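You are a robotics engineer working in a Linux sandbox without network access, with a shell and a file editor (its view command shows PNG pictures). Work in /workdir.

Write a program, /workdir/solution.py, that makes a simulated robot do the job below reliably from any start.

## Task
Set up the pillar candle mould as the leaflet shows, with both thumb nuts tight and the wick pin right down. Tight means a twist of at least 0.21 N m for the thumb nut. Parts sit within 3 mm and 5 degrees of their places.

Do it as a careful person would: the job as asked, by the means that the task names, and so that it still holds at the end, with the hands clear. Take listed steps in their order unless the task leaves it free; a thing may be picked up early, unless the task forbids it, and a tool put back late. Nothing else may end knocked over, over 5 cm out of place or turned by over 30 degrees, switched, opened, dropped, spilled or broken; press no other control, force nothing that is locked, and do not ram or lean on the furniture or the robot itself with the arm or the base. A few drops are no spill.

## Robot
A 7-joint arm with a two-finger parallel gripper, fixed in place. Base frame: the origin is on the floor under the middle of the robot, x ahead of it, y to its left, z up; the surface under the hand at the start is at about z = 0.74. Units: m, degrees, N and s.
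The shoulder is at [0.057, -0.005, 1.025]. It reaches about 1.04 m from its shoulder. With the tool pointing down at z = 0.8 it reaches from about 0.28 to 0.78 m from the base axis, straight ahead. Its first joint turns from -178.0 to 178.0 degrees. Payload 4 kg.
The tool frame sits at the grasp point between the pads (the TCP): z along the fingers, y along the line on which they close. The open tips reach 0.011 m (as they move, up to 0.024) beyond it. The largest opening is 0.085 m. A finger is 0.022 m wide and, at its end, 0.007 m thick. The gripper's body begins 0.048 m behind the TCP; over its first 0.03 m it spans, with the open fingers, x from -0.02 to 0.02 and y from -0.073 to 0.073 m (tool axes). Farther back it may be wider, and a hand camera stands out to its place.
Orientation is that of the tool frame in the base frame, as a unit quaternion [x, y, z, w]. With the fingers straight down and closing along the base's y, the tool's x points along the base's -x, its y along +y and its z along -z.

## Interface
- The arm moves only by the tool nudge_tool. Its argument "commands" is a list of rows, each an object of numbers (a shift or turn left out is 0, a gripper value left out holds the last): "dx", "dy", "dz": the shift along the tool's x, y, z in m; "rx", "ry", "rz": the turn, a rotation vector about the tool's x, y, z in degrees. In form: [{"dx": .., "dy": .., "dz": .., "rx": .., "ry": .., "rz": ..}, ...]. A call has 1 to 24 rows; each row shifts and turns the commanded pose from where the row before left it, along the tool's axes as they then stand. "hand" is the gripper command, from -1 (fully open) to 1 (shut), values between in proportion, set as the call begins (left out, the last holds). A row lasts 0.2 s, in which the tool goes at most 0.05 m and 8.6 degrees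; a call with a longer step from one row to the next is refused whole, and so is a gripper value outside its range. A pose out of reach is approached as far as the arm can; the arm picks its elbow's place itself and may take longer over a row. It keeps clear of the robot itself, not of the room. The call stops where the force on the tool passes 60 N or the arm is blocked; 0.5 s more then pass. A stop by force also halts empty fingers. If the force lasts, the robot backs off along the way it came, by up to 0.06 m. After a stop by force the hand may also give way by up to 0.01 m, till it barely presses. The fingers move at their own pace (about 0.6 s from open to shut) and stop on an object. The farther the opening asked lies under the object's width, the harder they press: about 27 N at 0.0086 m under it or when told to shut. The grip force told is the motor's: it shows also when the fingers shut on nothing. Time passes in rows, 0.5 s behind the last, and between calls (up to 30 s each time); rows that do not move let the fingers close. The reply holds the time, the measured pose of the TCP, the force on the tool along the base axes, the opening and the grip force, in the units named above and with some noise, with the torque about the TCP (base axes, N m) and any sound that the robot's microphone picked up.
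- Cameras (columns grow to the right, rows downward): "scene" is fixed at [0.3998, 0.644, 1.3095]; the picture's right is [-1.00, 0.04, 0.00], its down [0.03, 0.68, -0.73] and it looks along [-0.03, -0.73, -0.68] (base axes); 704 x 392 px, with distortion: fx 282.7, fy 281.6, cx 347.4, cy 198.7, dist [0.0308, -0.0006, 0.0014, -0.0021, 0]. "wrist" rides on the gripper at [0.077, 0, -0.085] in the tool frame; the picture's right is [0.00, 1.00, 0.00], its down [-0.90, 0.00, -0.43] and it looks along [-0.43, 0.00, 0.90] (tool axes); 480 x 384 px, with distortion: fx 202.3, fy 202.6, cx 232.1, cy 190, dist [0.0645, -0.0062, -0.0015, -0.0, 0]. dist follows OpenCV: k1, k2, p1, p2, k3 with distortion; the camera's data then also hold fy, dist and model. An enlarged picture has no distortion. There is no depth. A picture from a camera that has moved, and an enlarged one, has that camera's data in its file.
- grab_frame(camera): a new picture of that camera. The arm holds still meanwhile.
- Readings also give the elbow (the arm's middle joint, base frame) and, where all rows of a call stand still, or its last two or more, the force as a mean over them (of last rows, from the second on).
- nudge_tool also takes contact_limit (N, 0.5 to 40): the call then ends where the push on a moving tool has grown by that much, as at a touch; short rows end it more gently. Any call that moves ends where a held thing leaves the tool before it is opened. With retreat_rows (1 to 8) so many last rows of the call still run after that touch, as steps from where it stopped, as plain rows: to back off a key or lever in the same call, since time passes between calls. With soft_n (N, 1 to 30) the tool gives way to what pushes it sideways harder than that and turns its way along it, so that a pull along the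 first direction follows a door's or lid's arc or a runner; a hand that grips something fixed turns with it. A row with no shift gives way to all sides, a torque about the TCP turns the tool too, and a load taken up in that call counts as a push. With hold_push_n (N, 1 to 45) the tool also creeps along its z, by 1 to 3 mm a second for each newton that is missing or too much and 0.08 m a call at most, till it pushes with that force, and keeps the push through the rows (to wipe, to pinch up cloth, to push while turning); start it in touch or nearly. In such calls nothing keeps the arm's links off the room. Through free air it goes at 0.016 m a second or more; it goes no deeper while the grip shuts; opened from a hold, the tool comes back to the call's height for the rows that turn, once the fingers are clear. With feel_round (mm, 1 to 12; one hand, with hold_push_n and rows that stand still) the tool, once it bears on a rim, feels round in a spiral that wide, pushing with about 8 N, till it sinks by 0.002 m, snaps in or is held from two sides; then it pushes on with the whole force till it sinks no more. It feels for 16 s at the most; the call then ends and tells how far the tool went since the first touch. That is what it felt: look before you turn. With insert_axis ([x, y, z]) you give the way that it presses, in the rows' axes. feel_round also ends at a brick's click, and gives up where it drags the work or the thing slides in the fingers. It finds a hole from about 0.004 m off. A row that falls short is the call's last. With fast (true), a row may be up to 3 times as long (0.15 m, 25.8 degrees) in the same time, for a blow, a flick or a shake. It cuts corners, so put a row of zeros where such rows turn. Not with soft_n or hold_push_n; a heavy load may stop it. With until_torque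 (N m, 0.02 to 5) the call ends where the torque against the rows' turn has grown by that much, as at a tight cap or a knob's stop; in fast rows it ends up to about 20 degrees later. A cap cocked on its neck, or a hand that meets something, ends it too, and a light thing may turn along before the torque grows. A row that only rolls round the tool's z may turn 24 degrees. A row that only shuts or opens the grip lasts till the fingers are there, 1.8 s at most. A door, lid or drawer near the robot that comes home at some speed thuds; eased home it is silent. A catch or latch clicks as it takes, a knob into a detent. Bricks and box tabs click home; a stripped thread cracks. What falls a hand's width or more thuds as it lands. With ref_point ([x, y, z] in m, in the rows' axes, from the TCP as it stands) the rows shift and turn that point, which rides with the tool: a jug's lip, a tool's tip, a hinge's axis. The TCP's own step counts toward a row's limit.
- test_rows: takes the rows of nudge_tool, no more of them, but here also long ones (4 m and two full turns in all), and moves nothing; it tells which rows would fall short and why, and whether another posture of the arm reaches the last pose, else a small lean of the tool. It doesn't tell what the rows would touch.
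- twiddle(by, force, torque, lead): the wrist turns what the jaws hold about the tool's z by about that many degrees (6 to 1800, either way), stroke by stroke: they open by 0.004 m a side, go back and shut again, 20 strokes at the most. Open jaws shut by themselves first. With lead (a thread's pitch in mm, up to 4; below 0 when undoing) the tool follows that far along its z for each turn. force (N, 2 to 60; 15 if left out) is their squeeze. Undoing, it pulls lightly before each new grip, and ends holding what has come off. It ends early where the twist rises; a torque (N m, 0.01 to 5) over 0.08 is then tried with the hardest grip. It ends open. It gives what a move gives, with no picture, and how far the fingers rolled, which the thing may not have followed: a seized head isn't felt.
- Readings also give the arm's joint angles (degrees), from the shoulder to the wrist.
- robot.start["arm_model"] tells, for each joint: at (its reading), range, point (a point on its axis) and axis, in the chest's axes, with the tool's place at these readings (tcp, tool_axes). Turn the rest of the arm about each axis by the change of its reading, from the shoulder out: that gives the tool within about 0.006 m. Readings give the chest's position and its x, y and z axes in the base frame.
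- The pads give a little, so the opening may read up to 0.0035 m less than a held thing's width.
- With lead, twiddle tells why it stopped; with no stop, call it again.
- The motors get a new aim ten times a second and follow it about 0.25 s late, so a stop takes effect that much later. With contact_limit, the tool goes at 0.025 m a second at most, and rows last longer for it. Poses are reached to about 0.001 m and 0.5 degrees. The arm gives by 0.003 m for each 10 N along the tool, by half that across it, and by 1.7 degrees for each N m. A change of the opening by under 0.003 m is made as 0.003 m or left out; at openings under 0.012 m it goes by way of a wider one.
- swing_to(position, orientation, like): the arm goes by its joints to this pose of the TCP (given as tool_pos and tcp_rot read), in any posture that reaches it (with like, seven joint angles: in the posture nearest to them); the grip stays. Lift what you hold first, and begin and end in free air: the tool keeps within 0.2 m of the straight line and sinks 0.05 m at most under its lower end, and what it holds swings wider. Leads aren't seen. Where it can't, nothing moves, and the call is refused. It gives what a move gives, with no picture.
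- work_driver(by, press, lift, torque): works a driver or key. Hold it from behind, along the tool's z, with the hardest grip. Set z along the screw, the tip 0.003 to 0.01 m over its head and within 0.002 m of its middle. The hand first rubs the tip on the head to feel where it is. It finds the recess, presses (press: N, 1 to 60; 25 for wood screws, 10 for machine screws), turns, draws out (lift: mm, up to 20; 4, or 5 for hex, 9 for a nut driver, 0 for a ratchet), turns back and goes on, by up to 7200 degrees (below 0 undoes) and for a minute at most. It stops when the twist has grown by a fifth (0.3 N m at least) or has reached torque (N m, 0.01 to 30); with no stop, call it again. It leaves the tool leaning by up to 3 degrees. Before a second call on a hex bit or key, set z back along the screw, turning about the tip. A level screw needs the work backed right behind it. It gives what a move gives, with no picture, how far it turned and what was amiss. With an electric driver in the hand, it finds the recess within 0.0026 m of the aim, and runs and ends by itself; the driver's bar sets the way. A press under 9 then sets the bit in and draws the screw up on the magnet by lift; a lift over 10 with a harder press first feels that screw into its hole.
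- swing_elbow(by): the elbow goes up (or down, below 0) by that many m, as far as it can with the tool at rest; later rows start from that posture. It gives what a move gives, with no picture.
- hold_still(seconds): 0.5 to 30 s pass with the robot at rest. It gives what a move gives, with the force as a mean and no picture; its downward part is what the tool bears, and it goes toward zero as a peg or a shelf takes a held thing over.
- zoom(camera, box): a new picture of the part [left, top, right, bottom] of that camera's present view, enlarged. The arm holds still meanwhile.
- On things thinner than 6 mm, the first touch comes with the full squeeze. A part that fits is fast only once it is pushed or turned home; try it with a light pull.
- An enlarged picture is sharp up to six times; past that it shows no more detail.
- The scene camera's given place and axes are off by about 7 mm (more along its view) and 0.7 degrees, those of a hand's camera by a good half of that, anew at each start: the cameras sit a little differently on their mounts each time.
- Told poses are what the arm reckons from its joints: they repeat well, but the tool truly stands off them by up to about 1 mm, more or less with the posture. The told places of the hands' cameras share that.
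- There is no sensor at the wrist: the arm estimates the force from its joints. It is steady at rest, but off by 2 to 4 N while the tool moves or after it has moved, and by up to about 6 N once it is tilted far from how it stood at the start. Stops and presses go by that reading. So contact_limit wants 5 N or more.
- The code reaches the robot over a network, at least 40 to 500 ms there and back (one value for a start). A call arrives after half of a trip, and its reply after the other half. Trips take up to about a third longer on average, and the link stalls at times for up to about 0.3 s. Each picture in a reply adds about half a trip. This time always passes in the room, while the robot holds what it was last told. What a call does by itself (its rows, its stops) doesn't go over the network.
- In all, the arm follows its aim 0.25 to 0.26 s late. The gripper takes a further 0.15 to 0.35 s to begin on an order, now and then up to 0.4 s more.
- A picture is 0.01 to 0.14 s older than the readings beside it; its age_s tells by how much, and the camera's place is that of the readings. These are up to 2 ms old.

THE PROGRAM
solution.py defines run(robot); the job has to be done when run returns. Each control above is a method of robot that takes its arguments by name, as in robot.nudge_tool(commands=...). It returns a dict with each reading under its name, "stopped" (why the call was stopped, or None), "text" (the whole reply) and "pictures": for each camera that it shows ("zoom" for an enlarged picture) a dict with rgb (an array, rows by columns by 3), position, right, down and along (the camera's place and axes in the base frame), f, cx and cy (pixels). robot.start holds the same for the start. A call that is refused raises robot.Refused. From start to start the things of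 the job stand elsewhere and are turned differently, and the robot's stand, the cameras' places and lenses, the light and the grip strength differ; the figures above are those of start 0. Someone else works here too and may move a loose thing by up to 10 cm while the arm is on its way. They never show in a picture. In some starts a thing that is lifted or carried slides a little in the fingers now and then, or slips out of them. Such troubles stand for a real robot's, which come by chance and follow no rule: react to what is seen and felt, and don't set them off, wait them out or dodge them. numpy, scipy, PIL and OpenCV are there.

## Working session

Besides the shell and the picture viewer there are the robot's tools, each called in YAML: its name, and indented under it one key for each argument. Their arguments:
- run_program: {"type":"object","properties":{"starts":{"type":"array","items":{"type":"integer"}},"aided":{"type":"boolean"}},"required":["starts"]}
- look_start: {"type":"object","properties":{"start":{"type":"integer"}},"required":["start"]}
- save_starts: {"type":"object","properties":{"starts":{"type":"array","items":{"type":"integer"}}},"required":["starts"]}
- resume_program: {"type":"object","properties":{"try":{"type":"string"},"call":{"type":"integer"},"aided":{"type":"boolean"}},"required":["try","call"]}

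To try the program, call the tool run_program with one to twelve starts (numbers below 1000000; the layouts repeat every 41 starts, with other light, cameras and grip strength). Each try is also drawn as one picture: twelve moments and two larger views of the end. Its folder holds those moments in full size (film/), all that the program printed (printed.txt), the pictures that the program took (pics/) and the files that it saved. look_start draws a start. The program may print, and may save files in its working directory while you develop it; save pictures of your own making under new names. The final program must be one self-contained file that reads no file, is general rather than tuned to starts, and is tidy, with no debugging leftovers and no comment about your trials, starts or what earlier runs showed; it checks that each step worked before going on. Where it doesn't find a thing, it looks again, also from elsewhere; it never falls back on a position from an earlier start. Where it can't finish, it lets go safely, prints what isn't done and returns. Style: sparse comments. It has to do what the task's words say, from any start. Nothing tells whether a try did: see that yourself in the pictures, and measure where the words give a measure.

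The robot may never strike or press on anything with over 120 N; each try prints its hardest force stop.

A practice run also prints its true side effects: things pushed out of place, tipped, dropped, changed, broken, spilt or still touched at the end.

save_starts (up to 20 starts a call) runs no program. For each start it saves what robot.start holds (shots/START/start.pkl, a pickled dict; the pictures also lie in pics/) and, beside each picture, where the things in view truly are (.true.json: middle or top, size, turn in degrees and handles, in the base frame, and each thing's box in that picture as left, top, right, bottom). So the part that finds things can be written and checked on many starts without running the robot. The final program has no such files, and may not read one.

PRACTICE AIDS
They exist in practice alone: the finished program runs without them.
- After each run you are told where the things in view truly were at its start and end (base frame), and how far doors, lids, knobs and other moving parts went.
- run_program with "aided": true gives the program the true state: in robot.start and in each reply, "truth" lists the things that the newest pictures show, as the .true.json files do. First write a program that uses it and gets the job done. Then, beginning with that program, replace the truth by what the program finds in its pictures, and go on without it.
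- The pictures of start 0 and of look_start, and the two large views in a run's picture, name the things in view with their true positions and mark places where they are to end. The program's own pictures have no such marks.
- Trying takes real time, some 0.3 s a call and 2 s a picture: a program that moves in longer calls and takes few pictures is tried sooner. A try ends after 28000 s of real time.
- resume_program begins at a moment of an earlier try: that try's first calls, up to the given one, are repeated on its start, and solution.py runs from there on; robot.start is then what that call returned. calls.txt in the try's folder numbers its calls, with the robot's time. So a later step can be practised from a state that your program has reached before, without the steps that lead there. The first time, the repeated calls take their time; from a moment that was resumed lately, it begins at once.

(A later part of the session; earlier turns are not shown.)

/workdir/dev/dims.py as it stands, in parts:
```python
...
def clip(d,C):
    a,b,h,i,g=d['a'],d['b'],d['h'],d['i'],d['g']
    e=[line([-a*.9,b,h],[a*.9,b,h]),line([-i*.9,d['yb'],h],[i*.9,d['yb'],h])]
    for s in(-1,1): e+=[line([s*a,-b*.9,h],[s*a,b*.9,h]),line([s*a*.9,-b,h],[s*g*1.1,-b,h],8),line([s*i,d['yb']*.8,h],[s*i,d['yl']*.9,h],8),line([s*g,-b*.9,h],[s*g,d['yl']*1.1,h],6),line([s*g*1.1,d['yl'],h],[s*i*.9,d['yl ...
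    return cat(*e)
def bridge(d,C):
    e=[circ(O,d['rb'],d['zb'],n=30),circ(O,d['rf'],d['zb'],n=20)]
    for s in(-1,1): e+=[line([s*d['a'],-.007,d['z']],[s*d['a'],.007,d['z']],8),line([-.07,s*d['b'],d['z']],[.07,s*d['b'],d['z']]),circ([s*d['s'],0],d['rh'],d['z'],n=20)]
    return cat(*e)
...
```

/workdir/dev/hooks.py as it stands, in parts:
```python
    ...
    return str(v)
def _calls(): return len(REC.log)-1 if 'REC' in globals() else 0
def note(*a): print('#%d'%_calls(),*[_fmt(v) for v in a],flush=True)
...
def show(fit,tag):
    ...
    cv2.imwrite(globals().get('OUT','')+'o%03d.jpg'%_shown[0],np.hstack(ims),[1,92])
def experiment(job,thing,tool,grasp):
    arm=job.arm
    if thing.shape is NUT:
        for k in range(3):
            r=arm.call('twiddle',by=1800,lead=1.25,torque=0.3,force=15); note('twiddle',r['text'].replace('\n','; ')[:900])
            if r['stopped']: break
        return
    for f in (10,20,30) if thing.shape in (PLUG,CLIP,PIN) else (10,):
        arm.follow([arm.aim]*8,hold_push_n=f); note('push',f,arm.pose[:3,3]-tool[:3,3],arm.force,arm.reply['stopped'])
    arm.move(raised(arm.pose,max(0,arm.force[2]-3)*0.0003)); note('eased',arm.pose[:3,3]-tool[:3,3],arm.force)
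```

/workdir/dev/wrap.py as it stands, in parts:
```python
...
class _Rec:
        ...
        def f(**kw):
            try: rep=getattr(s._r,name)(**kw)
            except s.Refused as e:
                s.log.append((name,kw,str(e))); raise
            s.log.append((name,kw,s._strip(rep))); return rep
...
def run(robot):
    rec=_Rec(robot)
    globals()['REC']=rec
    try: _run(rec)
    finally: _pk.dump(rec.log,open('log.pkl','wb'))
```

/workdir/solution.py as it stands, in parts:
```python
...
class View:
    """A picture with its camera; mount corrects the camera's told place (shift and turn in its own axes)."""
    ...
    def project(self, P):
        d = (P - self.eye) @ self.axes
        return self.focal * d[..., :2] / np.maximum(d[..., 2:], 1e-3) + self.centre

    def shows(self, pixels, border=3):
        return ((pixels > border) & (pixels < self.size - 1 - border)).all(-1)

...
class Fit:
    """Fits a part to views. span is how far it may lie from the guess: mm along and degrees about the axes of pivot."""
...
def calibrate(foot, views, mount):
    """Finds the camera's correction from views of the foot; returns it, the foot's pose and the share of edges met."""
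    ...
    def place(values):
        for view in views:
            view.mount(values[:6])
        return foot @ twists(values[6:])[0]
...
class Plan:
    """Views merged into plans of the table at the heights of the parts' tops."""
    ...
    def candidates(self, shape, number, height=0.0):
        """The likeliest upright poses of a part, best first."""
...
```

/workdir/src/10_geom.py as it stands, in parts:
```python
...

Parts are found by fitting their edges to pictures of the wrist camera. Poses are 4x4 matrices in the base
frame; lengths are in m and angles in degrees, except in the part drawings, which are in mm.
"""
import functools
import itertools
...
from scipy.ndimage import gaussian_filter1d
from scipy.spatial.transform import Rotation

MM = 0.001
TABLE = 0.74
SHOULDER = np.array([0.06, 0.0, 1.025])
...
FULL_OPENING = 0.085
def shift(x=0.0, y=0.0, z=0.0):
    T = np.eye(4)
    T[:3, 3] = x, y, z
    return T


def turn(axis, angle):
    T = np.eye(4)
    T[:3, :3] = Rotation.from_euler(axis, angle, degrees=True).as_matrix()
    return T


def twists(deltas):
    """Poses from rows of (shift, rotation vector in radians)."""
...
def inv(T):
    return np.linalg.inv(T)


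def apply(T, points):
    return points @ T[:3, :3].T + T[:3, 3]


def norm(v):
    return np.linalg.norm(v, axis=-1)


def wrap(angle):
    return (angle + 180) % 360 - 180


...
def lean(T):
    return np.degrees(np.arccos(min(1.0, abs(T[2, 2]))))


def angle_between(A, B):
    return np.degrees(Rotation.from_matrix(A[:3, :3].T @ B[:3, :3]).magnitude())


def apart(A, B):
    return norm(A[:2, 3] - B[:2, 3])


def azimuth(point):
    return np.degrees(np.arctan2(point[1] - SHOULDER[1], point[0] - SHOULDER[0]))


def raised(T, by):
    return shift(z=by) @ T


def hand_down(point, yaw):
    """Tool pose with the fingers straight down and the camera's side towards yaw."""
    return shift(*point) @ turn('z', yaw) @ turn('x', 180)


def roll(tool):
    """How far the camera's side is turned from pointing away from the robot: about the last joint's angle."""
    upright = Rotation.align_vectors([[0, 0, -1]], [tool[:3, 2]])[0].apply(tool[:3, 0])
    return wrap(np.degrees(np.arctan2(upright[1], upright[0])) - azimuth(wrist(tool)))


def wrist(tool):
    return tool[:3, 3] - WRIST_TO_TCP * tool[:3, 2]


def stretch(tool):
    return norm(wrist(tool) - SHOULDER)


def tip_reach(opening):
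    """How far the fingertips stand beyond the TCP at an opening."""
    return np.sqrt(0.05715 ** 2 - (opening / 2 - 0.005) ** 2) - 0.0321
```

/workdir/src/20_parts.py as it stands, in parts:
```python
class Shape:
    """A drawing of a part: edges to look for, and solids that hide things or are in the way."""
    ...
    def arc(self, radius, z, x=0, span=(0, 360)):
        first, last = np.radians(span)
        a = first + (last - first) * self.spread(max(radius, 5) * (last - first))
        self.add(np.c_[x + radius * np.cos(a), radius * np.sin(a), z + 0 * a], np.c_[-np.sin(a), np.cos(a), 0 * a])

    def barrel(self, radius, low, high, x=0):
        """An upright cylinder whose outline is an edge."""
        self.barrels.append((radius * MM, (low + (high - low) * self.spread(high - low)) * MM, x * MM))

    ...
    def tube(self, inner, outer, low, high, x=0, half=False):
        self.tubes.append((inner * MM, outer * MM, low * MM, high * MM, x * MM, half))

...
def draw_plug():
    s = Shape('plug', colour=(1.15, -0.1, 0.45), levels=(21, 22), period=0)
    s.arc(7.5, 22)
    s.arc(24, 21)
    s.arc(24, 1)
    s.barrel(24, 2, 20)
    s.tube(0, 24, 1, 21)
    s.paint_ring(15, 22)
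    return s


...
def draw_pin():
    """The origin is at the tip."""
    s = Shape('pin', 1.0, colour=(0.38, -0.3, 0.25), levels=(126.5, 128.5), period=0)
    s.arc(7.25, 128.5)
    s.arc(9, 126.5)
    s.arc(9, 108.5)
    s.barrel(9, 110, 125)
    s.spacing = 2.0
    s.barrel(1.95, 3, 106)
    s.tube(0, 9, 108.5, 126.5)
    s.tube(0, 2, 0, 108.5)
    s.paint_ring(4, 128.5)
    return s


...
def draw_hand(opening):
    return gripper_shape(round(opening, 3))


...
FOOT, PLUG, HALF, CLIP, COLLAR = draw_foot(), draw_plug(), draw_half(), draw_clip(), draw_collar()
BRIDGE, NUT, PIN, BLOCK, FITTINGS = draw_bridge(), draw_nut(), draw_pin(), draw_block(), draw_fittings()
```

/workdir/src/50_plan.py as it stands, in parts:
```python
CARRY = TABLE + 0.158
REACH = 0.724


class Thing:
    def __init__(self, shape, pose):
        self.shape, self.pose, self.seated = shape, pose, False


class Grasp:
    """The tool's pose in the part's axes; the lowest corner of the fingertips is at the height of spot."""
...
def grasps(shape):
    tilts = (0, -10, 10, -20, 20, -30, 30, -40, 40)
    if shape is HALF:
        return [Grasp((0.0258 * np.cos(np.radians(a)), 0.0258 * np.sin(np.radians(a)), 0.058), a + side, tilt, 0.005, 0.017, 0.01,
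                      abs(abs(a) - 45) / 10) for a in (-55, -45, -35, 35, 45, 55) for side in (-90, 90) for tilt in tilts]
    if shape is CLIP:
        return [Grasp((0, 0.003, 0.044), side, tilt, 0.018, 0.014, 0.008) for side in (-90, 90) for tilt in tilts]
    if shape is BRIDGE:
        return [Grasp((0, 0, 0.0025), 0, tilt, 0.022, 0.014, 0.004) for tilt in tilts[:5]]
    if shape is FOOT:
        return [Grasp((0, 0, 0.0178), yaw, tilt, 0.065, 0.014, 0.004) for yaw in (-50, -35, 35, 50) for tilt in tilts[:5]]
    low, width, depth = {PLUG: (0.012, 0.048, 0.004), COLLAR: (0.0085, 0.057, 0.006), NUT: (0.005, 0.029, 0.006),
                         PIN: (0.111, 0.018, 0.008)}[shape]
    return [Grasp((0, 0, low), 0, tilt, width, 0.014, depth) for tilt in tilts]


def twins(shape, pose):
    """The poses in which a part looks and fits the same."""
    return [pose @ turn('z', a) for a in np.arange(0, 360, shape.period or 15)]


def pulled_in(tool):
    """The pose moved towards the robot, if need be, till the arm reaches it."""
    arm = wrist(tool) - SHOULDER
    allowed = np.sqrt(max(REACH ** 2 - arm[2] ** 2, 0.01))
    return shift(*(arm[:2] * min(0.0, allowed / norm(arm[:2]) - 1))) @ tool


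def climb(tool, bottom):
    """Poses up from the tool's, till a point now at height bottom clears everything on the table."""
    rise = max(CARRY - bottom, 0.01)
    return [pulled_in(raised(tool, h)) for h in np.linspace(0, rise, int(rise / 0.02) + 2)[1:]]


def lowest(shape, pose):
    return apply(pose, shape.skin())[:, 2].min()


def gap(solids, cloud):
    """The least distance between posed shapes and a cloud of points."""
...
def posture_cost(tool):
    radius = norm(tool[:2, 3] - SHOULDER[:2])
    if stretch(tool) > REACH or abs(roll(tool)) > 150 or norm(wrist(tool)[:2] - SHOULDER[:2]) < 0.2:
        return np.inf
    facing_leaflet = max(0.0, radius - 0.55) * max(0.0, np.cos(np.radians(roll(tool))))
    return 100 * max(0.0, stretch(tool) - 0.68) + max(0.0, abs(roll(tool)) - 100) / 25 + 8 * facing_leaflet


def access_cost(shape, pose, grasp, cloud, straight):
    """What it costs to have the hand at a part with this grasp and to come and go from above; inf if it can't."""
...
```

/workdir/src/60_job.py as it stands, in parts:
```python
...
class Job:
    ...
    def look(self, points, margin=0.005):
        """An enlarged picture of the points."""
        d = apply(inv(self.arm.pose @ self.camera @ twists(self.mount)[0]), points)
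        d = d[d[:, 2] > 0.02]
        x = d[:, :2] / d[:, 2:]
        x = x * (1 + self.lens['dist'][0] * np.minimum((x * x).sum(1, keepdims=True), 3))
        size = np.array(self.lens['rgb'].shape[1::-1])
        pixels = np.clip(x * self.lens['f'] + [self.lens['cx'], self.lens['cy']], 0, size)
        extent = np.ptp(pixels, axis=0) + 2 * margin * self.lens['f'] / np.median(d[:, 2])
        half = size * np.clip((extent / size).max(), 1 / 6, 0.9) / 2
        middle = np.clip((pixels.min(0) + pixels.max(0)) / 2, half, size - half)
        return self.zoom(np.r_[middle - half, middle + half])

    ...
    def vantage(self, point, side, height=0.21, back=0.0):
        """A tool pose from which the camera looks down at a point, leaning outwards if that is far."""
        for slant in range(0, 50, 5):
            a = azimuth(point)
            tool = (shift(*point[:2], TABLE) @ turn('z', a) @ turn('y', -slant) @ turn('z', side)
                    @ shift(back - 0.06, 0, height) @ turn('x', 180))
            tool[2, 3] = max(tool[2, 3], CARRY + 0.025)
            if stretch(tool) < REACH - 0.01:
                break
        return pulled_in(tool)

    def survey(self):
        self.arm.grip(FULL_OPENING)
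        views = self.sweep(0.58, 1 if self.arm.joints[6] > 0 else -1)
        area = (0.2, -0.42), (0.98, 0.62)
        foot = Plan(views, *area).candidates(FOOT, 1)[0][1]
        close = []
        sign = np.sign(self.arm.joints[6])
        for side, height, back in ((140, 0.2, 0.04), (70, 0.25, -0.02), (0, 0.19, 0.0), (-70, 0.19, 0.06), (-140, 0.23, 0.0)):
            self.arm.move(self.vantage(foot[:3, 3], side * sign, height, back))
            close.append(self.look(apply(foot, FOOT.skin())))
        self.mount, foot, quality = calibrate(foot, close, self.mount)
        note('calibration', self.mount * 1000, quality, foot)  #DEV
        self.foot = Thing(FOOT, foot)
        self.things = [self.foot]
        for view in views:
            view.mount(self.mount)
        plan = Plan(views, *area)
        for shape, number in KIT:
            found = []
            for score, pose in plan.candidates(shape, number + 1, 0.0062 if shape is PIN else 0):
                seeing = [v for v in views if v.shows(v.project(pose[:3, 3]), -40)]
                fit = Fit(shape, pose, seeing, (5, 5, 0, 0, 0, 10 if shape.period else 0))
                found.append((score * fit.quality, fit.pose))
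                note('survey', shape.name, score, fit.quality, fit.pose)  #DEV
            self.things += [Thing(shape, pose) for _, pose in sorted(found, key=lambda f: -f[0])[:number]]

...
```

```bash
cd /workdir && python3 - <<'E'
import re
p='src/20_parts.py'; s=open(p).read()
s=s.replace("""    s = Shape('plug', colour=(1.15, -0.1, 0.45), levels=(21, 22), period=0)
    s.arc(7.5, 22)
    s.arc(24, 21)
    s.arc(24, 1)
    s.barrel(24, 2, 20)
    s.tube(0, 24, 1, 21)
""","""    s = Shape('plug', colour=(1.15, -0.1, 0.45), levels=(22,), period=0)
    s.arc(7.5, 22)
    s.arc(22.5, 22)
    s.arc(23.9, 0.8)
    s.barrel(23.9, 3, 19)
    s.tube(0, 23.9, 0.8, 20.5)
    s.tube(0, 22.5, 0, 21.8)
""")
s=s.replace("""levels=(126.5, 128.5), period=0)
    s.arc(7.25, 128.5)
    s.arc(9, 126.5)
    s.arc(9, 108.5)
    s.barrel(9, 110, 125)
    s.spacing = 2.0
    s.barrel(1.95, 3, 106)
    s.tube(0, 9, 108.5, 126.5)
    s.tube(0, 2, 0, 108.5)
""","""levels=(126.3, 128.5), period=0)
    s.arc(7, 128.5)
    s.arc(9, 126.3)
    s.arc(9, 110.3)
    s.barrel(9, 112, 125)
    s.spacing = 2.0
    s.barrel(1.95, 3, 106)
    s.tube(0, 9, 110.3, 126.3)
    s.tube(0, 7, 108.5, 128.3)
    s.tube(0, 2, 0, 108.5)
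""")
open(p,'w').write(s)

p='src/50_plan.py'; s=open(p).read()
s=s.replace('''class Thing:
    def __init__(self, shape, pose):
        self.shape, self.pose, self.seated = shape, pose, False


''','')
s=s.replace("for a in (-55, -45, -35, 35, 45, 55) for side","for a in (-65, -55, -45, -35, -15, 15, 35, 45, 55, 65) for side")
s=s.replace("""        return [Grasp((0, 0, 0.0178), yaw, tilt, 0.065, 0.014, 0.004) for yaw in (-50, -35, 35, 50) for tilt in tilts[:5]]
""","""        return ([Grasp((0, 0, 0.0178), yaw, tilt, 0.065, 0.014, 0.004) for yaw in (-50, -35, 35, 50) for tilt in tilts[:5]]
                + [Grasp((0.06, 0, 0.095), yaw, tilt, 0.008, 0.02, 0.008, 10) for yaw in range(0, 360, 30) for tilt in tilts])
""")
s=s.rstrip()+'''


def best_access(shape, poses, grasp, cloud, straight, limit=np.inf):
    """The cheapest of the poses to take or leave a part in with this grasp, as (cost, pose)."""
    best = limit, None
    for bound, pose in sorted(((posture_cost(T @ grasp.tool), T) for T in poses), key=lambda entry: entry[0]):
        if bound >= best[0]:
            break
        cost = access_cost(shape, pose, grasp, cloud, straight)
        if cost < best[0]:
            best = cost, pose
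    return best


def plan_transfer(shape, start, goals, cloud, straight):
    """The best grasp to bring a part to one of the goals, with the twins of start and goal that it is meant for."""
    best = np.inf, None
    for grasp in sorted(grasps(shape), key=lambda g: g.cost):
        taking, source = best_access(shape, twins(shape, start), grasp, cloud, LIFT.get(shape, 0.01), best[0] - grasp.cost)
        if source is not None:
            leaving, goal = best_access(shape, goals, grasp, cloud, straight, best[0] - grasp.cost - taking)
            if goal is not None:
                best = grasp.cost + taking + leaving, (grasp, source, goal)
    note('plan', shape.name, best[0])  #DEV
    return best[1]


'''
s=s.replace("REACH = 0.724\n","REACH = 0.724\nLIFT = {PIN: 0.038}\n")
open(p,'w').write(s)
E
git init -q 2>/dev/null; cat > .gitignore <<'E'
runs/
shots/
pics/
start0/
*.png
__pycache__
E
rm src/60_job.py
cat > src/55_bench.py <<'E'
class Setback(Exception):
    """A step went wrong and can be tried again."""


class Trouble(Exception):
    """The job cannot go on."""


class Thing:
    """A part. Its seat is where it is fitted, in the foot's axes; a lost part keeps its last known pose."""

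    def __init__(self, shape):
        self.shape, self.pose, self.seat, self.lost = shape, None, None, True

    def skin(self):
        return apply(self.pose, self.shape.skin())


class Bench:
    """What is known of the things on the table."""

    def __init__(self):
        self.things = [Thing(shape) for shape in (FOOT, PLUG, COLLAR, NUT, NUT, BLOCK, PIN, CLIP, CLIP, BRIDGE, HALF, HALF)]
        self.foot = self.things[0]
        self.ground = np.zeros((0, 2), np.float32)

    def known(self, without=None):
        return [t for t in self.things if not t.lost and t is not without]

    def fitted(self, shape=None):
        return [t for t in self.things if t.seat is not None and shape in (None, t.shape)]

    def loose(self, shape):
        return [t for t in self.things if t.seat is None and t.shape is shape]

    def around(self, thing):
        return [(t.shape, t.pose) for t in self.known(thing) if apart(t.pose, thing.pose) < 0.2]

    def cloud(self, without):
        return np.vstack([t.skin() for t in self.known(without)])

    def put(self, thing, pose):
        """Notes where a thing is; what is fitted to the foot goes with it."""
        if thing is self.foot and thing.pose is not None:
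            pose = min(twins(FOOT, pose), key=lambda T: angle_between(T, thing.pose))
            for part in self.fitted():
                part.pose = pose @ inv(thing.pose) @ part.pose
        thing.pose, thing.lost = pose, False

    def taken(self, shape, pose):
        """Whether a known thing fills the room that a part would have at this pose."""
        skin = apply(pose, shape.skin())
        return any(gap([(t.shape, t.pose)], skin) < -0.003 or norm(t.skin().mean(0) - skin.mean(0)) < 0.012
                   for t in self.known())

    def free_spots(self, thing):
        """Clear places, among the places where parts have lain, that the arm reaches well; the best first."""
        hull = cv2.convexHull(self.ground)
        xs, ys = (np.arange(a, b, 0.02) for a, b in zip(self.ground.min(0), self.ground.max(0)))
        grid = np.array([p for p in itertools.product(xs, ys) if cv2.pointPolygonTest(hull, tuple(map(float, p)), True) > 0])
        room = cKDTree(self.cloud(thing)[:, :2]).query(grid)[0]
        merit = np.minimum(room, 0.1) - 0.3 * np.maximum(abs(norm(grid - SHOULDER[:2]) - 0.5) - 0.06, 0)
        spots = []
        for _ in range(3):
            spots.append(grid[merit.argmax()])
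            merit[norm(grid - spots[-1]) < 0.06] = -np.inf
        return spots


E
cat > src/60_eyes.py <<'E'
AREA = (0.2, -0.42), (0.98, 0.62)
IN_BLOCK = shift(z=0.0062)
MATCH = 0.52


class Eyes:
    """Finds and measures things with the wrist camera."""

    def __init__(self, robot, arm, bench):
        self.robot, self.arm, self.bench = robot, arm, bench
        self.lens = robot.start['pictures']['wrist']
        self.mount = np.zeros(6)
        self.camera = inv(arm.pose) @ View(self.lens, arm.pose, FULL_OPENING, self.mount).told

    def zoom(self, box):
        picture = self.robot.zoom(camera='wrist', box=[int(round(v)) for v in box])['pictures']['zoom']
        return View(picture, self.arm.pose, self.arm.opening, self.mount)

    def look(self, points, margin=0.005):
        """An enlarged picture of the points."""
        d = apply(inv(self.arm.pose @ self.camera @ twists(self.mount)[0]), points)
        d[:, 2] = np.maximum(d[:, 2], 0.02)
        x = d[:, :2] / d[:, 2:]
        x = x * (1 + self.lens['dist'][0] * np.minimum((x * x).sum(1, keepdims=True), 3))
        size = np.array(self.lens['rgb'].shape[1::-1])
        pixels = np.clip(x * self.lens['f'] + [self.lens['cx'], self.lens['cy']], 0, size)
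        extent = np.ptp(pixels, axis=0) + 2 * margin * self.lens['f'] / np.median(d[:, 2])
        half = size * np.clip((extent / size).max(), 1 / 6, 0.9) / 2
        middle = np.clip((pixels.min(0) + pixels.max(0)) / 2, half, size - half)
        return self.zoom(np.r_[middle - half, middle + half])

    def fit(self, thing, span, views=None, pivot=None):
        views = views or [self.look(thing.skin(), (span[0] + 2) * MM)]
        if not thing.shape.period and pivot is None:
            span = (*span[:5], 0)
        if thing.shape is PIN and pivot is None:
            span, pivot = (*span[:3], 3, 3, 0), thing.pose @ shift(z=0.12)
        fit = Fit(thing.shape, thing.pose, views, span, self.bench.around(thing), pivot)
        show(fit, 'see')  #DEV
        return fit

    def measure(self, thing, span, views=None):
        """Takes a thing's pose from a new picture, or finds that it is no longer there."""
        fit = self.fit(thing, span, views)
        if fit.quality < MATCH:
            thing.lost = True
            raise Setback(f'the {thing.shape.name} is not where it was')
        self.bench.put(thing, fit.pose)

    def vantage(self, point, side, height, back=0.0):
        """A tool pose from which the camera looks down at a point, leaning outwards if that is far."""
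        for slant in range(0, 50, 5):
            tool = self.arm.aloft(shift(*point[:2], TABLE) @ turn('z', azimuth(point)) @ turn('y', -slant) @ turn('z', side)
                                  @ shift(back - 0.06, 0, height) @ turn('x', 180))
            if stretch(tool) < REACH - 0.01:
                break
        return pulled_in(tool)

    def wide_views(self):
        return [self.zoom((0, 10, 256, 215)), self.zoom((224, 10, 480, 215))]

    def sweep(self, radius, side):
        views = []
        for angle in side * np.arange(-42, 43, 14.0) + 12 - 6 * side:
            spot = SHOULDER[:2] + radius * np.array([np.cos(np.radians(angle)), np.sin(np.radians(angle))])
            self.arm.travel(pulled_in(self.arm.aloft(hand_down((*spot, TABLE + 0.28), angle + 90 * side))))
            views += self.wide_views()
        return views

    def circle(self, point):
        views = []
        for side in self.arm.side() * np.array([100, 0, -100]):
            self.arm.travel(self.vantage(point, side, 0.26, 0.03))
            views += self.wide_views()
        return views

    def recognise(self, thing, plan):
        """Takes the best match for a lost thing in a plan of the table, if there is one."""
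        shape, best = thing.shape, 0
        if shape is PIN:
            block = self.bench.loose(BLOCK)[0]
            guesses = [] if block.lost else [(1, block.pose @ IN_BLOCK)]
        else:
            guesses = [(score, T) for score, T in plan.candidates(shape, 4) if score > 0.1 and not self.bench.taken(shape, T)]
        found = None
        for score, guess in guesses:
            views = [v for v in plan.views if v.shows(v.project(apply(guess, shape.face)), -10).any()]
            others = [(t.shape, t.pose) for t in self.bench.known() if apart(t.pose, guess) < 0.2]
            span = (1, 1, 0, 3, 3, 0) if shape is PIN else (5, 5, 0, 0, 0, 10 if shape.period else 0)
            fit = Fit(shape, guess, views, span, others)
            note('match', shape.name, score, fit.quality, fit.pose)  #DEV
            if fit.quality > MATCH and score * fit.quality > best:
                best, found = score * fit.quality, fit.pose
        if found is not None:
            self.bench.put(thing, found)

    def recognise_all(self, views, area):
        plan = Plan(views, *area)
        for thing in self.bench.things:
            if thing.lost:
                self.recognise(thing, plan)
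        return not any(thing.lost for thing in self.bench.things)

    def calibrate_on(self, foot):
        views = []
        for side, height, back in ((140, 0.2, 0.04), (70, 0.25, -0.02), (0, 0.19, 0), (-70, 0.19, 0.06), (-140, 0.23, 0))[::self.arm.side()]:
            self.arm.travel(self.vantage(foot[:3, 3], side, height, back))
            views.append(self.look(apply(foot, FOOT.skin())))
        mount, foot, quality = calibrate(foot, views, self.mount)
        note('calibration', mount * 1000, quality, foot)  #DEV
        if quality > 0.7:
            self.mount = mount
            self.bench.put(self.bench.foot, foot)

    def survey(self):
        """Finds the foot, corrects the camera's mount on it, and finds the parts."""
        side = self.arm.side()
        self.arm.unfold(hand_down((0.5, 0.1 - 0.35 * side, TABLE + 0.28), 60 * side))
        for radius in (0.58, 0.45, 0.66):
            views = self.sweep(radius, side)
            if self.bench.foot.lost:
                self.calibrate_on(Plan(views, *AREA).candidates(FOOT, 1)[0][1])
            for view in views:
                view.mount(self.mount)
            if not self.bench.foot.lost and self.recognise_all(views, AREA):
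                self.bench.ground = np.float32([t.pose[:2, 3] for t in self.bench.things])
                return
            side = -side
        raise Trouble('not found: ' + ', '.join(t.shape.name for t in self.bench.things if t.lost))

    def find_lost(self):
        """Looks for what is lost: round its last place first, then all over the table."""
        lost = [t for t in self.bench.things if t.lost]
        if not lost:
            return
        if any(t.shape is PIN for t in lost):
            self.bench.loose(BLOCK)[0].lost = True
        point = lost[0].pose[:3, 3]
        if self.recognise_all(self.circle(point), (point[:2] - 0.22, point[:2] + 0.22)):
            return
        for radius in (0.58, 0.45):
            if self.recognise_all(self.sweep(radius, self.arm.side()), AREA):
                return
        raise Trouble('not found: ' + ', '.join(t.shape.name for t in self.bench.things if t.lost))


E
python3 - <<'E'
p='/workdir/src/10_geom.py'; s=open(p).read()
s=s.replace("from scipy.spatial.transform","from scipy.spatial import cKDTree\nfrom scipy.spatial.transform")
s=s.replace("import functools","import copy\nimport functools")
open(p,'w').write(s)
E
git mv -k src/40_arm.py src/58_arm.py 2>/dev/null || true; [ -f src/40_arm.py ] && mv src/40_arm.py src/58_arm.py
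cat > src/58_arm.py <<'E'
class Arm:
    """Moves the tool to absolute poses, and keeps the newest readings and what the hand holds."""

    def __init__(self, robot):
        self.robot = robot
        self.held = self.grasp = None
        self.read(robot.start)
        self.aim = self.pose.copy()

    def read(self, reply):
        self.pose = shift(*reply['tool_pos'])
        self.pose[:3, :3] = Rotation.from_quat(reply['tcp_rot']).as_matrix()
        self.opening = reply['gripper_width']
        self.force = np.array(reply['force'])
        self.joints = reply['joint angles']
        self.reply = reply  #DEV
        if self.held:
            self.held.pose = self.pose @ inv(self.grasp.tool)
        return reply

    def call(self, name, **options):
        """Runs a control after which the commanded pose is not known."""
        reply = self.read(getattr(self.robot, name)(**options))
        self.aim = self.pose.copy()
        return reply

    def side(self):
        return 1 if self.joints[6] > 0 else -1

    def path(self, start, goal, step):
        """Poses along a straight line, rolling the way round that the last joint allows."""
        first = roll(start)
        if abs(first) > 120 and first * self.joints[6] < 0:
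            first -= 360 * np.sign(first)
        spin = roll(goal) - first + azimuth(wrist(goal)) - azimuth(wrist(start))
        if angle_between(start, goal) < 30 and abs(spin) > 180:
            spin = wrap(spin)
        rest = Rotation.from_matrix((turn('z', spin) @ start)[:3, :3].T @ goal[:3, :3]).as_rotvec()
        way = goal[:3, 3] - start[:3, 3]
        count = int(max(1, np.ceil(norm(way) / step), np.ceil((abs(spin) + np.degrees(norm(rest))) / 8)))
        poses = []
        for part in np.arange(1, count + 1) / count:
            T = turn('z', spin * part) @ start @ twists(np.r_[0, 0, 0, rest * part])[0]
            T[:3, 3] = start[:3, 3] + way * part
            poses.append(T)
        return poses

    def follow(self, poses, **options):
        """Runs through the poses; returns why it stopped, or None."""
        for first in range(0, len(poses), 24):
            rows = []
            for T in poses[first:first + 24]:
                step = inv(self.aim) @ T
                values = np.r_[step[:3, 3], Rotation.from_matrix(step[:3, :3]).as_rotvec(degrees=True)]
                rows.append(dict(zip(('dx', 'dy', 'dz', 'rx', 'ry', 'rz'), values.tolist())))
                self.aim = T
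            stopped = self.read(self.robot.nudge_tool(commands=rows, **options))['stopped']
            miss = inv(self.aim) @ self.pose
            miss = np.r_[miss[:3, 3], Rotation.from_matrix(miss[:3, :3]).as_rotvec()]
            if stopped or 'hold_push_n' in options or norm(miss[:3]) > 0.01 or norm(miss[3:]) > 0.04:
                self.aim = self.pose.copy()
            elif 'contact_limit' not in options:
                self.aim = self.aim @ twists(0.35 * miss)[0]
            if self.held and self.opening < self.grasp.width / 2:
                self.held.lost, name, self.held = True, self.held.shape.name, None
                raise Setback(f'the {name} slipped out of the fingers')
            if stopped:
                note('stopped', stopped[:90])  #DEV
                return stopped
        return None

    def move(self, *goals, step=0.04, **options):
        poses = []
        for goal in goals:
            poses += self.path(poses[-1] if poses else self.aim, goal, step)
        return self.follow(poses, **options)

    def bottom(self, tool):
        """The lowest point of the hand and its load with the tool at this pose."""
        load = [lowest(self.held.shape, tool @ inv(self.grasp.tool))] if self.held else []
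        return min([lowest(draw_hand(self.opening), tool), lowest(FITTINGS, tool)] + load)

    def aloft(self, tool):
        return raised(tool, max(0.0, CARRY - self.bottom(tool)))

    def ascent(self, tool):
        bottom = self.bottom(tool)
        return climb(tool, bottom) if bottom < CARRY - 0.004 else []

    def travel(self, goal):
        """Goes to a pose by way of a height that clears everything on the table."""
        way = self.ascent(self.aim) + self.ascent(goal)[::-1] + [goal]
        poses = []
        for pose in way:
            poses += [pulled_in(T) for T in self.path(poses[-1] if poses else self.aim, pose, 0.04)]
        stopped = self.follow(poses)
        if stopped:
            raise Setback(f'the arm was stopped on its way: {stopped}')

    def rise(self):
        self.move(*self.ascent(self.aim), step=0.02)

    def settle(self, goal):
        """Comes down the last few millimetres to a pose in steps that take out the sideways error."""
        for height in (0.004, 0.002, 0):
            self.move(raised(goal, height), step=0.01)
            self.aim[:2, 3] += 0.5 * (self.pose[:2, 3] - self.aim[:2, 3])
            note('settle', self.pose[:3, 3] - goal[:3, 3])  #DEV

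    def ease(self):
        """Takes the push off the tool."""
        for _ in range(3):
            if self.force[2] > 5:
                self.follow([raised(self.aim, 0.0003 * (self.force[2] - 2))], contact_limit=40)
        self.aim = self.pose.copy()

    def grip(self, opening):
        self.read(self.robot.nudge_tool(commands=[{}], hand=float(np.clip(1 - 2 * opening / FULL_OPENING, -1, 1))))

    def release(self):
        self.held = None
        self.grip(self.grasp.open)

    def unfold(self, goal):
        """Swings to a pose with the elbow on top."""
        posture = [azimuth(wrist(goal)), 20, 0, 80, 0, 80, roll(goal)]
        self.call('swing_to', position=goal[:3, 3].tolist(), like=[float(q) for q in posture],
                  orientation=Rotation.from_matrix(goal[:3, :3]).as_quat().tolist())


E
cat > src/70_job.py <<'E'
# Where each part goes, in the foot's axes (a nut: where its thread starts), in the leaflet's order.
SEATS = {
    PLUG: [shift(z=0.016)],
    HALF: [turn('z', a) @ shift(z=0.020) for a in (0, 180)],
    CLIP: [turn('z', a) @ shift(y=0.0402, z=0.016) for a in (0, 180)],
    COLLAR: [shift(z=0.0928)],
    BRIDGE: [shift(z=0.1137)],
    NUT: [shift(x=x, z=0.133) for x in (-0.06, 0.06)],
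    PIN: [shift(z=0.0272)],
}
# How far over its seat a part first meets the work, and which fitted part it has to be lined up with.
ENTRY = {PLUG: 0.0105, HALF: 0.080, CLIP: 0.084, COLLAR: 0.0072, BRIDGE: 0.0263, NUT: 0.007, PIN: 0.1085}
GUIDE = {CLIP: HALF, COLLAR: HALF, PIN: BRIDGE}
BRIDGE_TOP = 0.1257
PITCH = 1.25
TORQUE = 0.32
STUD_REACH = 0.692


def stud_reach(foot):
    return max(norm((foot @ seat)[:2, 3] - SHOULDER[:2]) for seat in SEATS[NUT])


class Job:
    def __init__(self, robot):
        self.arm, self.bench = Arm(robot), Bench()
        self.eyes = Eyes(robot, self.arm, self.bench)
        self.foot = self.bench.foot
        self.done = []

    # Taking and leaving

    def reach_for(self, thing, grasp, level=None):
        """Brings the open fingers round a part, looking on the way whether it is still there."""
        arm, eyes = self.arm, self.eyes
        arm.grip(grasp.open)
        arm.travel(pulled_in(arm.aloft(thing.pose @ grasp.tool)))
        eyes.measure(thing, (6, 6, 0, 0, 0, 6))
        tool = thing.pose @ grasp.tool
        hover = (level or thing.skin()[:, 2].max()) + 0.008 - arm.bottom(tool)
        arm.move(*[T for T in arm.ascent(tool)[::-1] if T[2, 3] > tool[2, 3] + hover], pulled_in(raised(tool, hover)))
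        eyes.measure(thing, (3, 3, 0, 0, 0, 3))
        tool = thing.pose @ grasp.tool
        arm.move(pulled_in(raised(tool, hover - 0.005)))
        arm.move(raised(tool, 0.0008), step=0.003, contact_limit=8)
        note('down', arm.pose[:3, 3] - tool[:3, 3], arm.force)  #DEV
        if norm(arm.pose[:3, 3] - tool[:3, 3]) > 0.003:
            raise Setback(f'the fingers did not get round the {thing.shape.name}')

    def pick(self, thing, grasp, level=None):
        arm = self.arm
        self.reach_for(thing, grasp, level)
        arm.grasp = copy.copy(grasp)
        arm.grip(0)
        note('grip', arm.opening, arm.force)  #DEV
        if abs(arm.opening - grasp.width) > 0.0045:
            thing.lost = True
            arm.release()
            raise Setback(f'the fingers missed the {thing.shape.name}')
        arm.held = thing
        if thing is not self.foot:
            arm.move(raised(arm.aim, LIFT.get(thing.shape, 0.01)), step=0.01)

    def measure_hold(self):
        """Finds how the part lies in the fingers."""
        arm, thing = self.arm, self.arm.held
        pivot = arm.pose @ shift(z=tip_reach(arm.opening) - 0.008)
        views = [self.eyes.look(thing.skin(), 0.006)]
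        fit = self.eyes.fit(thing, (2, 1, 2, 1.5, 2.5, 1.5), views, pivot)
        if fit.quality < 0.62:
            views = [self.eyes.look(thing.skin(), 0.02)]
            fit = max(fit, self.eyes.fit(thing, (8, 0.5, 10, 1, 20, 1), views, pivot), key=lambda f: f.quality)
        if fit.quality < 0.4:
            raise Setback(f'the {thing.shape.name} has turned in the fingers')
        thing.pose = fit.pose
        arm.grasp.tool = inv(fit.pose) @ arm.pose

    def table_poses(self, thing):
        return [shift(*spot, TABLE) @ turn('z', a) for spot in self.bench.free_spots(thing) for a in range(0, 360, 30)]

    def set_down(self):
        """Stands the held part on a clear place."""
        arm, thing = self.arm, self.arm.held
        _, pose = best_access(thing.shape, self.table_poses(thing), arm.grasp, self.bench.cloud(thing), 0.01)
        if pose is None:
            raise Trouble(f'no room to set the {thing.shape.name} down')
        arm.travel(raised(pose, 0.015) @ arm.grasp.tool)
        self.measure_hold()
        arm.move(raised(pose, 0.008) @ arm.grasp.tool)
        arm.move(raised(pose, -0.004) @ arm.grasp.tool, step=0.002, contact_limit=6)
        arm.release()
        thing.pose = pose
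        arm.rise()

    def bring_foot_in(self):
        """Slides the foot a little nearer if the hand cannot stand over both studs."""
        arm, foot = self.arm, self.foot
        cloud = np.vstack([t.skin() for t in self.bench.known(foot) if t.seat is None])
        options = []
        for dx, dy, a in itertools.product(np.arange(-0.12, 0.02, 0.005), np.arange(-0.04, 0.041, 0.01), range(-20, 21, 5)):
            way = apply(turn('z', azimuth(foot.pose[:3, 3])), np.array([dx, dy, 0]))
            goal = shift(*way) @ foot.pose @ turn('z', a)
            if stud_reach(goal) < STUD_REACH - 0.008:
                options.append((norm(way) + abs(a) * MM, way, a))
        for _, way, a in sorted(options, key=lambda option: option[0]):
            if gap([(FOOT, shift(*way * part) @ foot.pose @ turn('z', a * part)) for part in (0.5, 1)], cloud) > 0.008:
                break
        else:
            raise Trouble('the foot is out of reach and there is no room to slide it')
        note('slide foot', way, a)  #DEV
        cloud = np.vstack([self.bench.cloud(foot), foot.skin()[foot.skin()[:, 2] > TABLE + 0.03]])
        ring = [g for g in grasps(FOOT) if g.width > 0.05]
        cost, grasp, pose = min(((g.cost + access_cost(FOOT, T, g, cloud, 0.01), g, T)
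                                 for g in ring for T in twins(FOOT, foot.pose)), key=lambda entry: entry[0])
        if not np.isfinite(cost):
            raise Trouble('the foot is out of reach and cannot be gripped')
        grasp.tool = inv(foot.pose) @ pose @ grasp.tool
        self.pick(foot, grasp, TABLE + 0.026)
        arm.move(shift(*way * (1 + 0.003 / norm(way))) @ foot.pose @ turn('z', a) @ inv(foot.pose) @ arm.pose,
                 step=0.002, contact_limit=30)
        arm.move(arm.pose)
        arm.release()
        arm.rise()
        self.eyes.measure(foot, (6, 6, 0, 0, 0, 4))

    # Fitting

    def free_seats(self, shape):
        return [S for S in SEATS[shape]
                if not any(apart(S, t.seat) < 0.01 and (shape is not HALF or angle_between(S, t.seat) < 90)
                           for t in self.bench.fitted(shape))]

    def target(self, shape, seat):
        """A seat's pose, shifted to meet the parts that guide to it as they really stand."""
        goal = self.foot.pose @ seat
        mouth = raised(goal, ENTRY[shape])[:3, 3]
        offsets = [apply(t.pose @ inv(self.foot.pose @ t.seat), mouth) - mouth
                   for t in self.bench.fitted(GUIDE.get(shape, FOOT))]
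        return shift(*np.mean(offsets, 0)[:2]) @ goal if offsets else goal

    def measure_work(self, shape):
        self.eyes.measure(self.foot, (4, 4, 1, 0, 0, 2))
        guides = self.bench.fitted(GUIDE.get(shape, FOOT))
        if guides:
            points = np.vstack([t.skin() for t in guides])
            views = [self.eyes.look(points[points[:, 2] > points[:, 2].max() - 0.012])]
            for guide in guides:
                guide.pose = self.foot.pose @ guide.seat
            for guide in guides:
                fit = self.eyes.fit(guide, (1.5, 1.5, 0, 0, 0, 1.5), views)
                if fit.quality > MATCH:
                    guide.pose = fit.pose

    def push_home(self, shape, goal):
        """Lowers the held part into its seat, feeling for the way where it catches; tells if it got there."""
        arm = self.arm
        tool = goal @ arm.grasp.tool
        if shape is HALF and self.bench.fitted(HALF):
            aside = goal @ shift(x=0.002) @ arm.grasp.tool
            arm.move(raised(aside, ENTRY[HALF] + 0.003))
            if arm.move(raised(aside, 0.026), step=0.004, contact_limit=8):
                return False
            arm.settle(raised(tool, 0.02))
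        else:
            arm.settle(raised(tool, ENTRY[shape] + 0.0015))
        for force in (8, 8, 18, 28):
            arm.move(raised(tool, -0.003), step=0.002, contact_limit=force)
            short = arm.pose[2, 3] - tool[2, 3]
            note('in', force, arm.pose[:3, 3] - tool[:3, 3], arm.force)  #DEV
            if short < 0.0015:
                return True
            if force == 8:
                arm.follow([arm.aim] * 4, hold_push_n=10, feel_round=2.5)
                note('felt', arm.pose[:3, 3] - tool[:3, 3], arm.force, arm.reply['text'].split('\n')[-1])  #DEV
                arm.ease()
                tool[:2, 3] = arm.pose[:2, 3]
            if arm.pose[2, 3] - tool[2, 3] > ENTRY[shape] - 0.003:
                return False
        return False

    def insert(self, thing, seat):
        arm, shape = self.arm, thing.shape
        for _ in range(3):
            self.measure_hold()
            self.measure_work(shape)
            over = raised(self.target(shape, seat), ENTRY[shape] + 0.009) @ arm.grasp.tool
            if not np.isfinite(access_cost(shape, self.foot.pose @ seat, arm.grasp, self.bench.cloud(thing), ENTRY[shape] + 0.003)):
                raise Setback(f'the {shape.name} cannot be fitted as it is held')
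            arm.travel(over) if apart(arm.pose, over) > 0.01 else arm.move(over)
            self.measure_hold()
            if self.push_home(shape, self.target(shape, seat)):
                return
            arm.move(raised(arm.aim, over[2, 3] - arm.aim[2, 3]), step=0.004)
            arm.rise()
        raise Setback(f'the {shape.name} does not go into its seat')

    def check_seat(self, thing, seat):
        """Looks whether a part that was let go sits in its place."""
        thing.pose = self.foot.pose @ seat
        self.eyes.measure(thing, (3, 3, 4, 2, 2, 3))
        error = inv(self.foot.pose @ seat) @ thing.pose
        middle = thing.shape.skin().mean(0)
        note('seated', thing.shape.name, error)  #DEV
        if norm(apply(error, middle) - middle) > 0.003 or lean(error) > 4:
            raise Setback(f'the {thing.shape.name} is not in its seat')
        thing.seat = seat

    def fit_part(self, shape):
        """Fits one part of this shape, or stands it where it can be gripped for that."""
        arm = self.arm
        thing = max(self.bench.loose(shape), key=lambda t: (t is arm.held, apart(t.pose, shift(*SHOULDER))))
        seats = [T for S in self.free_seats(shape) for T in twins(shape, self.foot.pose @ S)]
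        cloud = self.bench.cloud(thing)
        goal = None
        if arm.held:
            _, goal = best_access(shape, seats, arm.grasp, cloud, ENTRY[shape] + 0.003)
        else:
            direct = plan_transfer(shape, thing.pose, seats, cloud, ENTRY[shape] + 0.003)
            plan = direct or plan_transfer(shape, thing.pose, self.table_poses(thing), cloud, 0.01)
            if plan is None:
                raise Trouble(f'the {shape.name} cannot be gripped where it is')
            grasp, thing.pose, goal = plan
            goal = goal if direct else None
            self.pick(thing, grasp)
        if goal is None:
            self.set_down()
            return
        seat = inv(self.foot.pose) @ goal
        arm.travel(pulled_in(arm.aloft(goal @ arm.grasp.tool)))
        self.insert(thing, seat)
        if shape is NUT:
            arm.held, thing.seat = None, seat
            self.run_down(thing)
        else:
            arm.release()
            arm.move(pulled_in(raised(arm.aim, 0.04)), step=0.01)
            self.check_seat(thing, seat)

    # The nuts and the pin

    def slack(self, nut):
        """Looks how far a nut stands over the bridge."""
        self.eyes.measure(nut, (0.4, 0.4, 4, 0, 0, 0))
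        note('slack', inv(self.foot.pose) @ nut.pose)  #DEV
        return nut.pose[2, 3] - self.foot.pose[2, 3] - BRIDGE_TOP

    def run_down(self, nut):
        """Spins a nut down to just over the bridge, which would rock on the collar if one side were pressed."""
        slack = nut.pose[2, 3] - self.foot.pose[2, 3] - BRIDGE_TOP
        for _ in range(8):
            before = self.arm.pose[2, 3]
            reply = self.arm.call('twiddle', by=min(1800, (slack / MM - 0.4) / PITCH * 360), lead=PITCH)
            note('twiddle', reply['stopped'], reply['fingers rolled'], reply['strokes'], self.arm.pose[:3, 3] - nut.pose[:3, 3])  #DEV
            nut.pose = raised(nut.pose, self.arm.pose[2, 3] - before)
            slack = self.slack(nut)
            if slack < 0.001:
                return
        raise Trouble('a thumb nut does not run down its stud')

    def tighten(self, nut):
        arm = self.arm
        if apart(arm.pose, nut.pose) > 0.003 or arm.pose[2, 3] > nut.pose[2, 3] + 0.032:
            grasp = grasps(NUT)[0]
            _, pose = best_access(NUT, twins(NUT, nut.pose), grasp, self.bench.cloud(nut), 0.02)
            if pose is None:
                raise Trouble('a thumb nut is out of reach')
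            nut.pose = pose
            self.reach_for(nut, grasp)
        for _ in range(5):
            reply = arm.call('twiddle', by=720, lead=PITCH, torque=TORQUE)
            note('tighten', reply['stopped'], reply['fingers rolled'], reply['strokes'], arm.reply['text'].split('\n')[-1])  #DEV
            if 'torque asked for' in (reply['stopped'] or ''):
                break
        else:
            raise Trouble('a thumb nut does not get tight')
        if self.slack(nut) > 0.0025:
            raise Trouble('a thumb nut is stuck short of the bridge')

    def press_pin(self):
        """Presses on the knob with the shut fingers, which also tells how high it stands."""
        arm, pin = self.arm, self.bench.fitted(PIN)[0]
        knob = self.foot.pose @ pin.seat @ shift(z=0.1285)
        knob[:2, 3] = apply(pin.pose, np.array([0, 0, 0.1285]))[:2]
        tools = [knob @ turn('z', a) @ turn('x', 180) @ turn('y', tilt) @ shift(z=-tip_reach(0))
                 for a in range(0, 360, 30) for tilt in (0, 10, -10)]
        tool = min(tools, key=lambda T: posture_cost(raised(T, 0.02)) + lean(T))
        arm.travel(raised(tool, 0.02))
        arm.grip(0)
        arm.move(raised(tool, 0.01))
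        arm.move(raised(tool, -0.01), step=0.001, contact_limit=20)
        proud = arm.bottom(arm.pose) - knob[2, 3]
        note('pressed', proud * 1000, arm.force)  #DEV
        arm.move(raised(tool, 0.02))
        if proud > 0.002:
            raise Setback('the pin is not right down')

    # The whole

    def next_step(self):
        """Does the next thing that is due; tells if there was one."""
        self.eyes.find_lost()
        if stud_reach(self.foot.pose) > STUD_REACH and not self.bench.fitted():
            self.bring_foot_in()
            return True
        for shape in SEATS:
            if self.bench.loose(shape):
                self.fit_part(shape)
                return True
            if shape is NUT and 'nuts' not in self.done:
                for nut in sorted(self.bench.fitted(NUT), key=lambda t: apart(t.pose, self.arm.pose)):
                    self.tighten(nut)
                self.done.append('nuts')
                return True
        if 'pin' not in self.done:
            self.press_pin()
            self.done.append('pin')
            return True
        return False

    def assemble(self):
        for _ in range(40):
            checkpoint(self)  #DEV
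            try:
                if not self.next_step():
                    return
            except Setback as setback:
                print(f'Trying again: {setback}.')
                note('SETBACK', setback)  #DEV
        raise Trouble('too many setbacks')


def run(robot):
    job = Job(robot)
    if not restore(job):  #DEV
     job.eyes.survey()
    job.assemble()
    job.arm.travel(pulled_in(raised(job.arm.pose, 0.08)))
E
python3 - <<'E'
p='/workdir/dev/hooks.py'; s=open(p).read()
s=s[:s.index('def experiment')]
s=s.replace("return len(REC.log)-1 if","return len(REC.log)-1+(STATE[0] if STATE else 0) if")
s='STATE=None\n'+s+'''import pickle as _pk, io as _io
def _shapes(): return {s.name:s for s in (FOOT,PLUG,HALF,CLIP,COLLAR,BRIDGE,NUT,PIN,BLOCK)}
def checkpoint(job):
    b=job.bench; a=job.arm
    st=dict(things=[{k:v for k,v in vars(t).items() if k!='shape'} for t in b.things],
        bench={k:v for k,v in vars(b).items() if k not in('things','foot')},
        job={k:v for k,v in vars(job).items() if k not in('arm','bench','eyes','foot')},
        mount=job.eyes.mount,camera=job.eyes.camera,lens={k:v for k,v in job.eyes.lens.items() if k!='rgb'},aim=a.aim,
        held=b.things.index(a.held) if a.held else None,grasp=vars(a.grasp) if a.grasp else None)
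    _pk.dump(st,open('state%03d.pkl'%_calls(),'wb'))
    note('== checkpoint')
def restore(job):
    if not STATE: return False
    import base64
    st=_pk.loads(base64.b64decode(STATE[1])); b=job.bench; a=job.arm
    for t,d in zip(b.things,st['things']): vars(t).update(d)
    vars(b).update(st['bench']); vars(job).update(st['job'])
    job.eyes.mount=st['mount']; job.eyes.camera=st['camera']; a.aim=st['aim']
    if st['grasp']: a.grasp=Grasp.__new__(Grasp); vars(a.grasp).update(st['grasp'])
    if st['held'] is not None: a.held=b.things[st['held']]
    return True


'''
open(p,'w').write(s)
p='/workdir/dev/wrap.py'; s=open(p).read()
s=s.replace("    rec=_Rec(robot)\n","""    if STATE:
        import base64
        robot.start.setdefault('pictures',{})
        robot.start['pictures']['wrist']=dict(_pk.loads(base64.b64decode(STATE[1]))['lens'],rgb=np.zeros((384,480,3),np.uint8))
    rec=_Rec(robot)
""")
open(p,'w').write(s)
E
cat > build.sh <<'E'
#!/bin/bash
# build.sh final | build.sh [extra.py] | build.sh resume RUNDIR CALL [extra.py]
cd /workdir
if [ "$1" = final ]; then cat src/*.py | grep -v '#DEV' | sed 's/^     job.eyes.survey/    job.eyes.survey/' > solution.py
elif [ "$1" = resume ]; then (cat src/[1-3]*.py dev/hooks.py src/[4-9]*.py $4; echo; echo "STATE=($3,'$(base64 -w0 $2/state$(printf %03d $3).pkl)')"; cat dev/wrap.py) > solution.py
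else cat src/[1-3]*.py dev/hooks.py src/[4-9]*.py $1 dev/wrap.py > solution.py; fi
python3 -m py_compile solution.py
E
./build.sh && python3 -c "import solution" && git add -A >/dev/null && git commit -qm "restructure" && ls src
```

```text
bash: git: command not found
```

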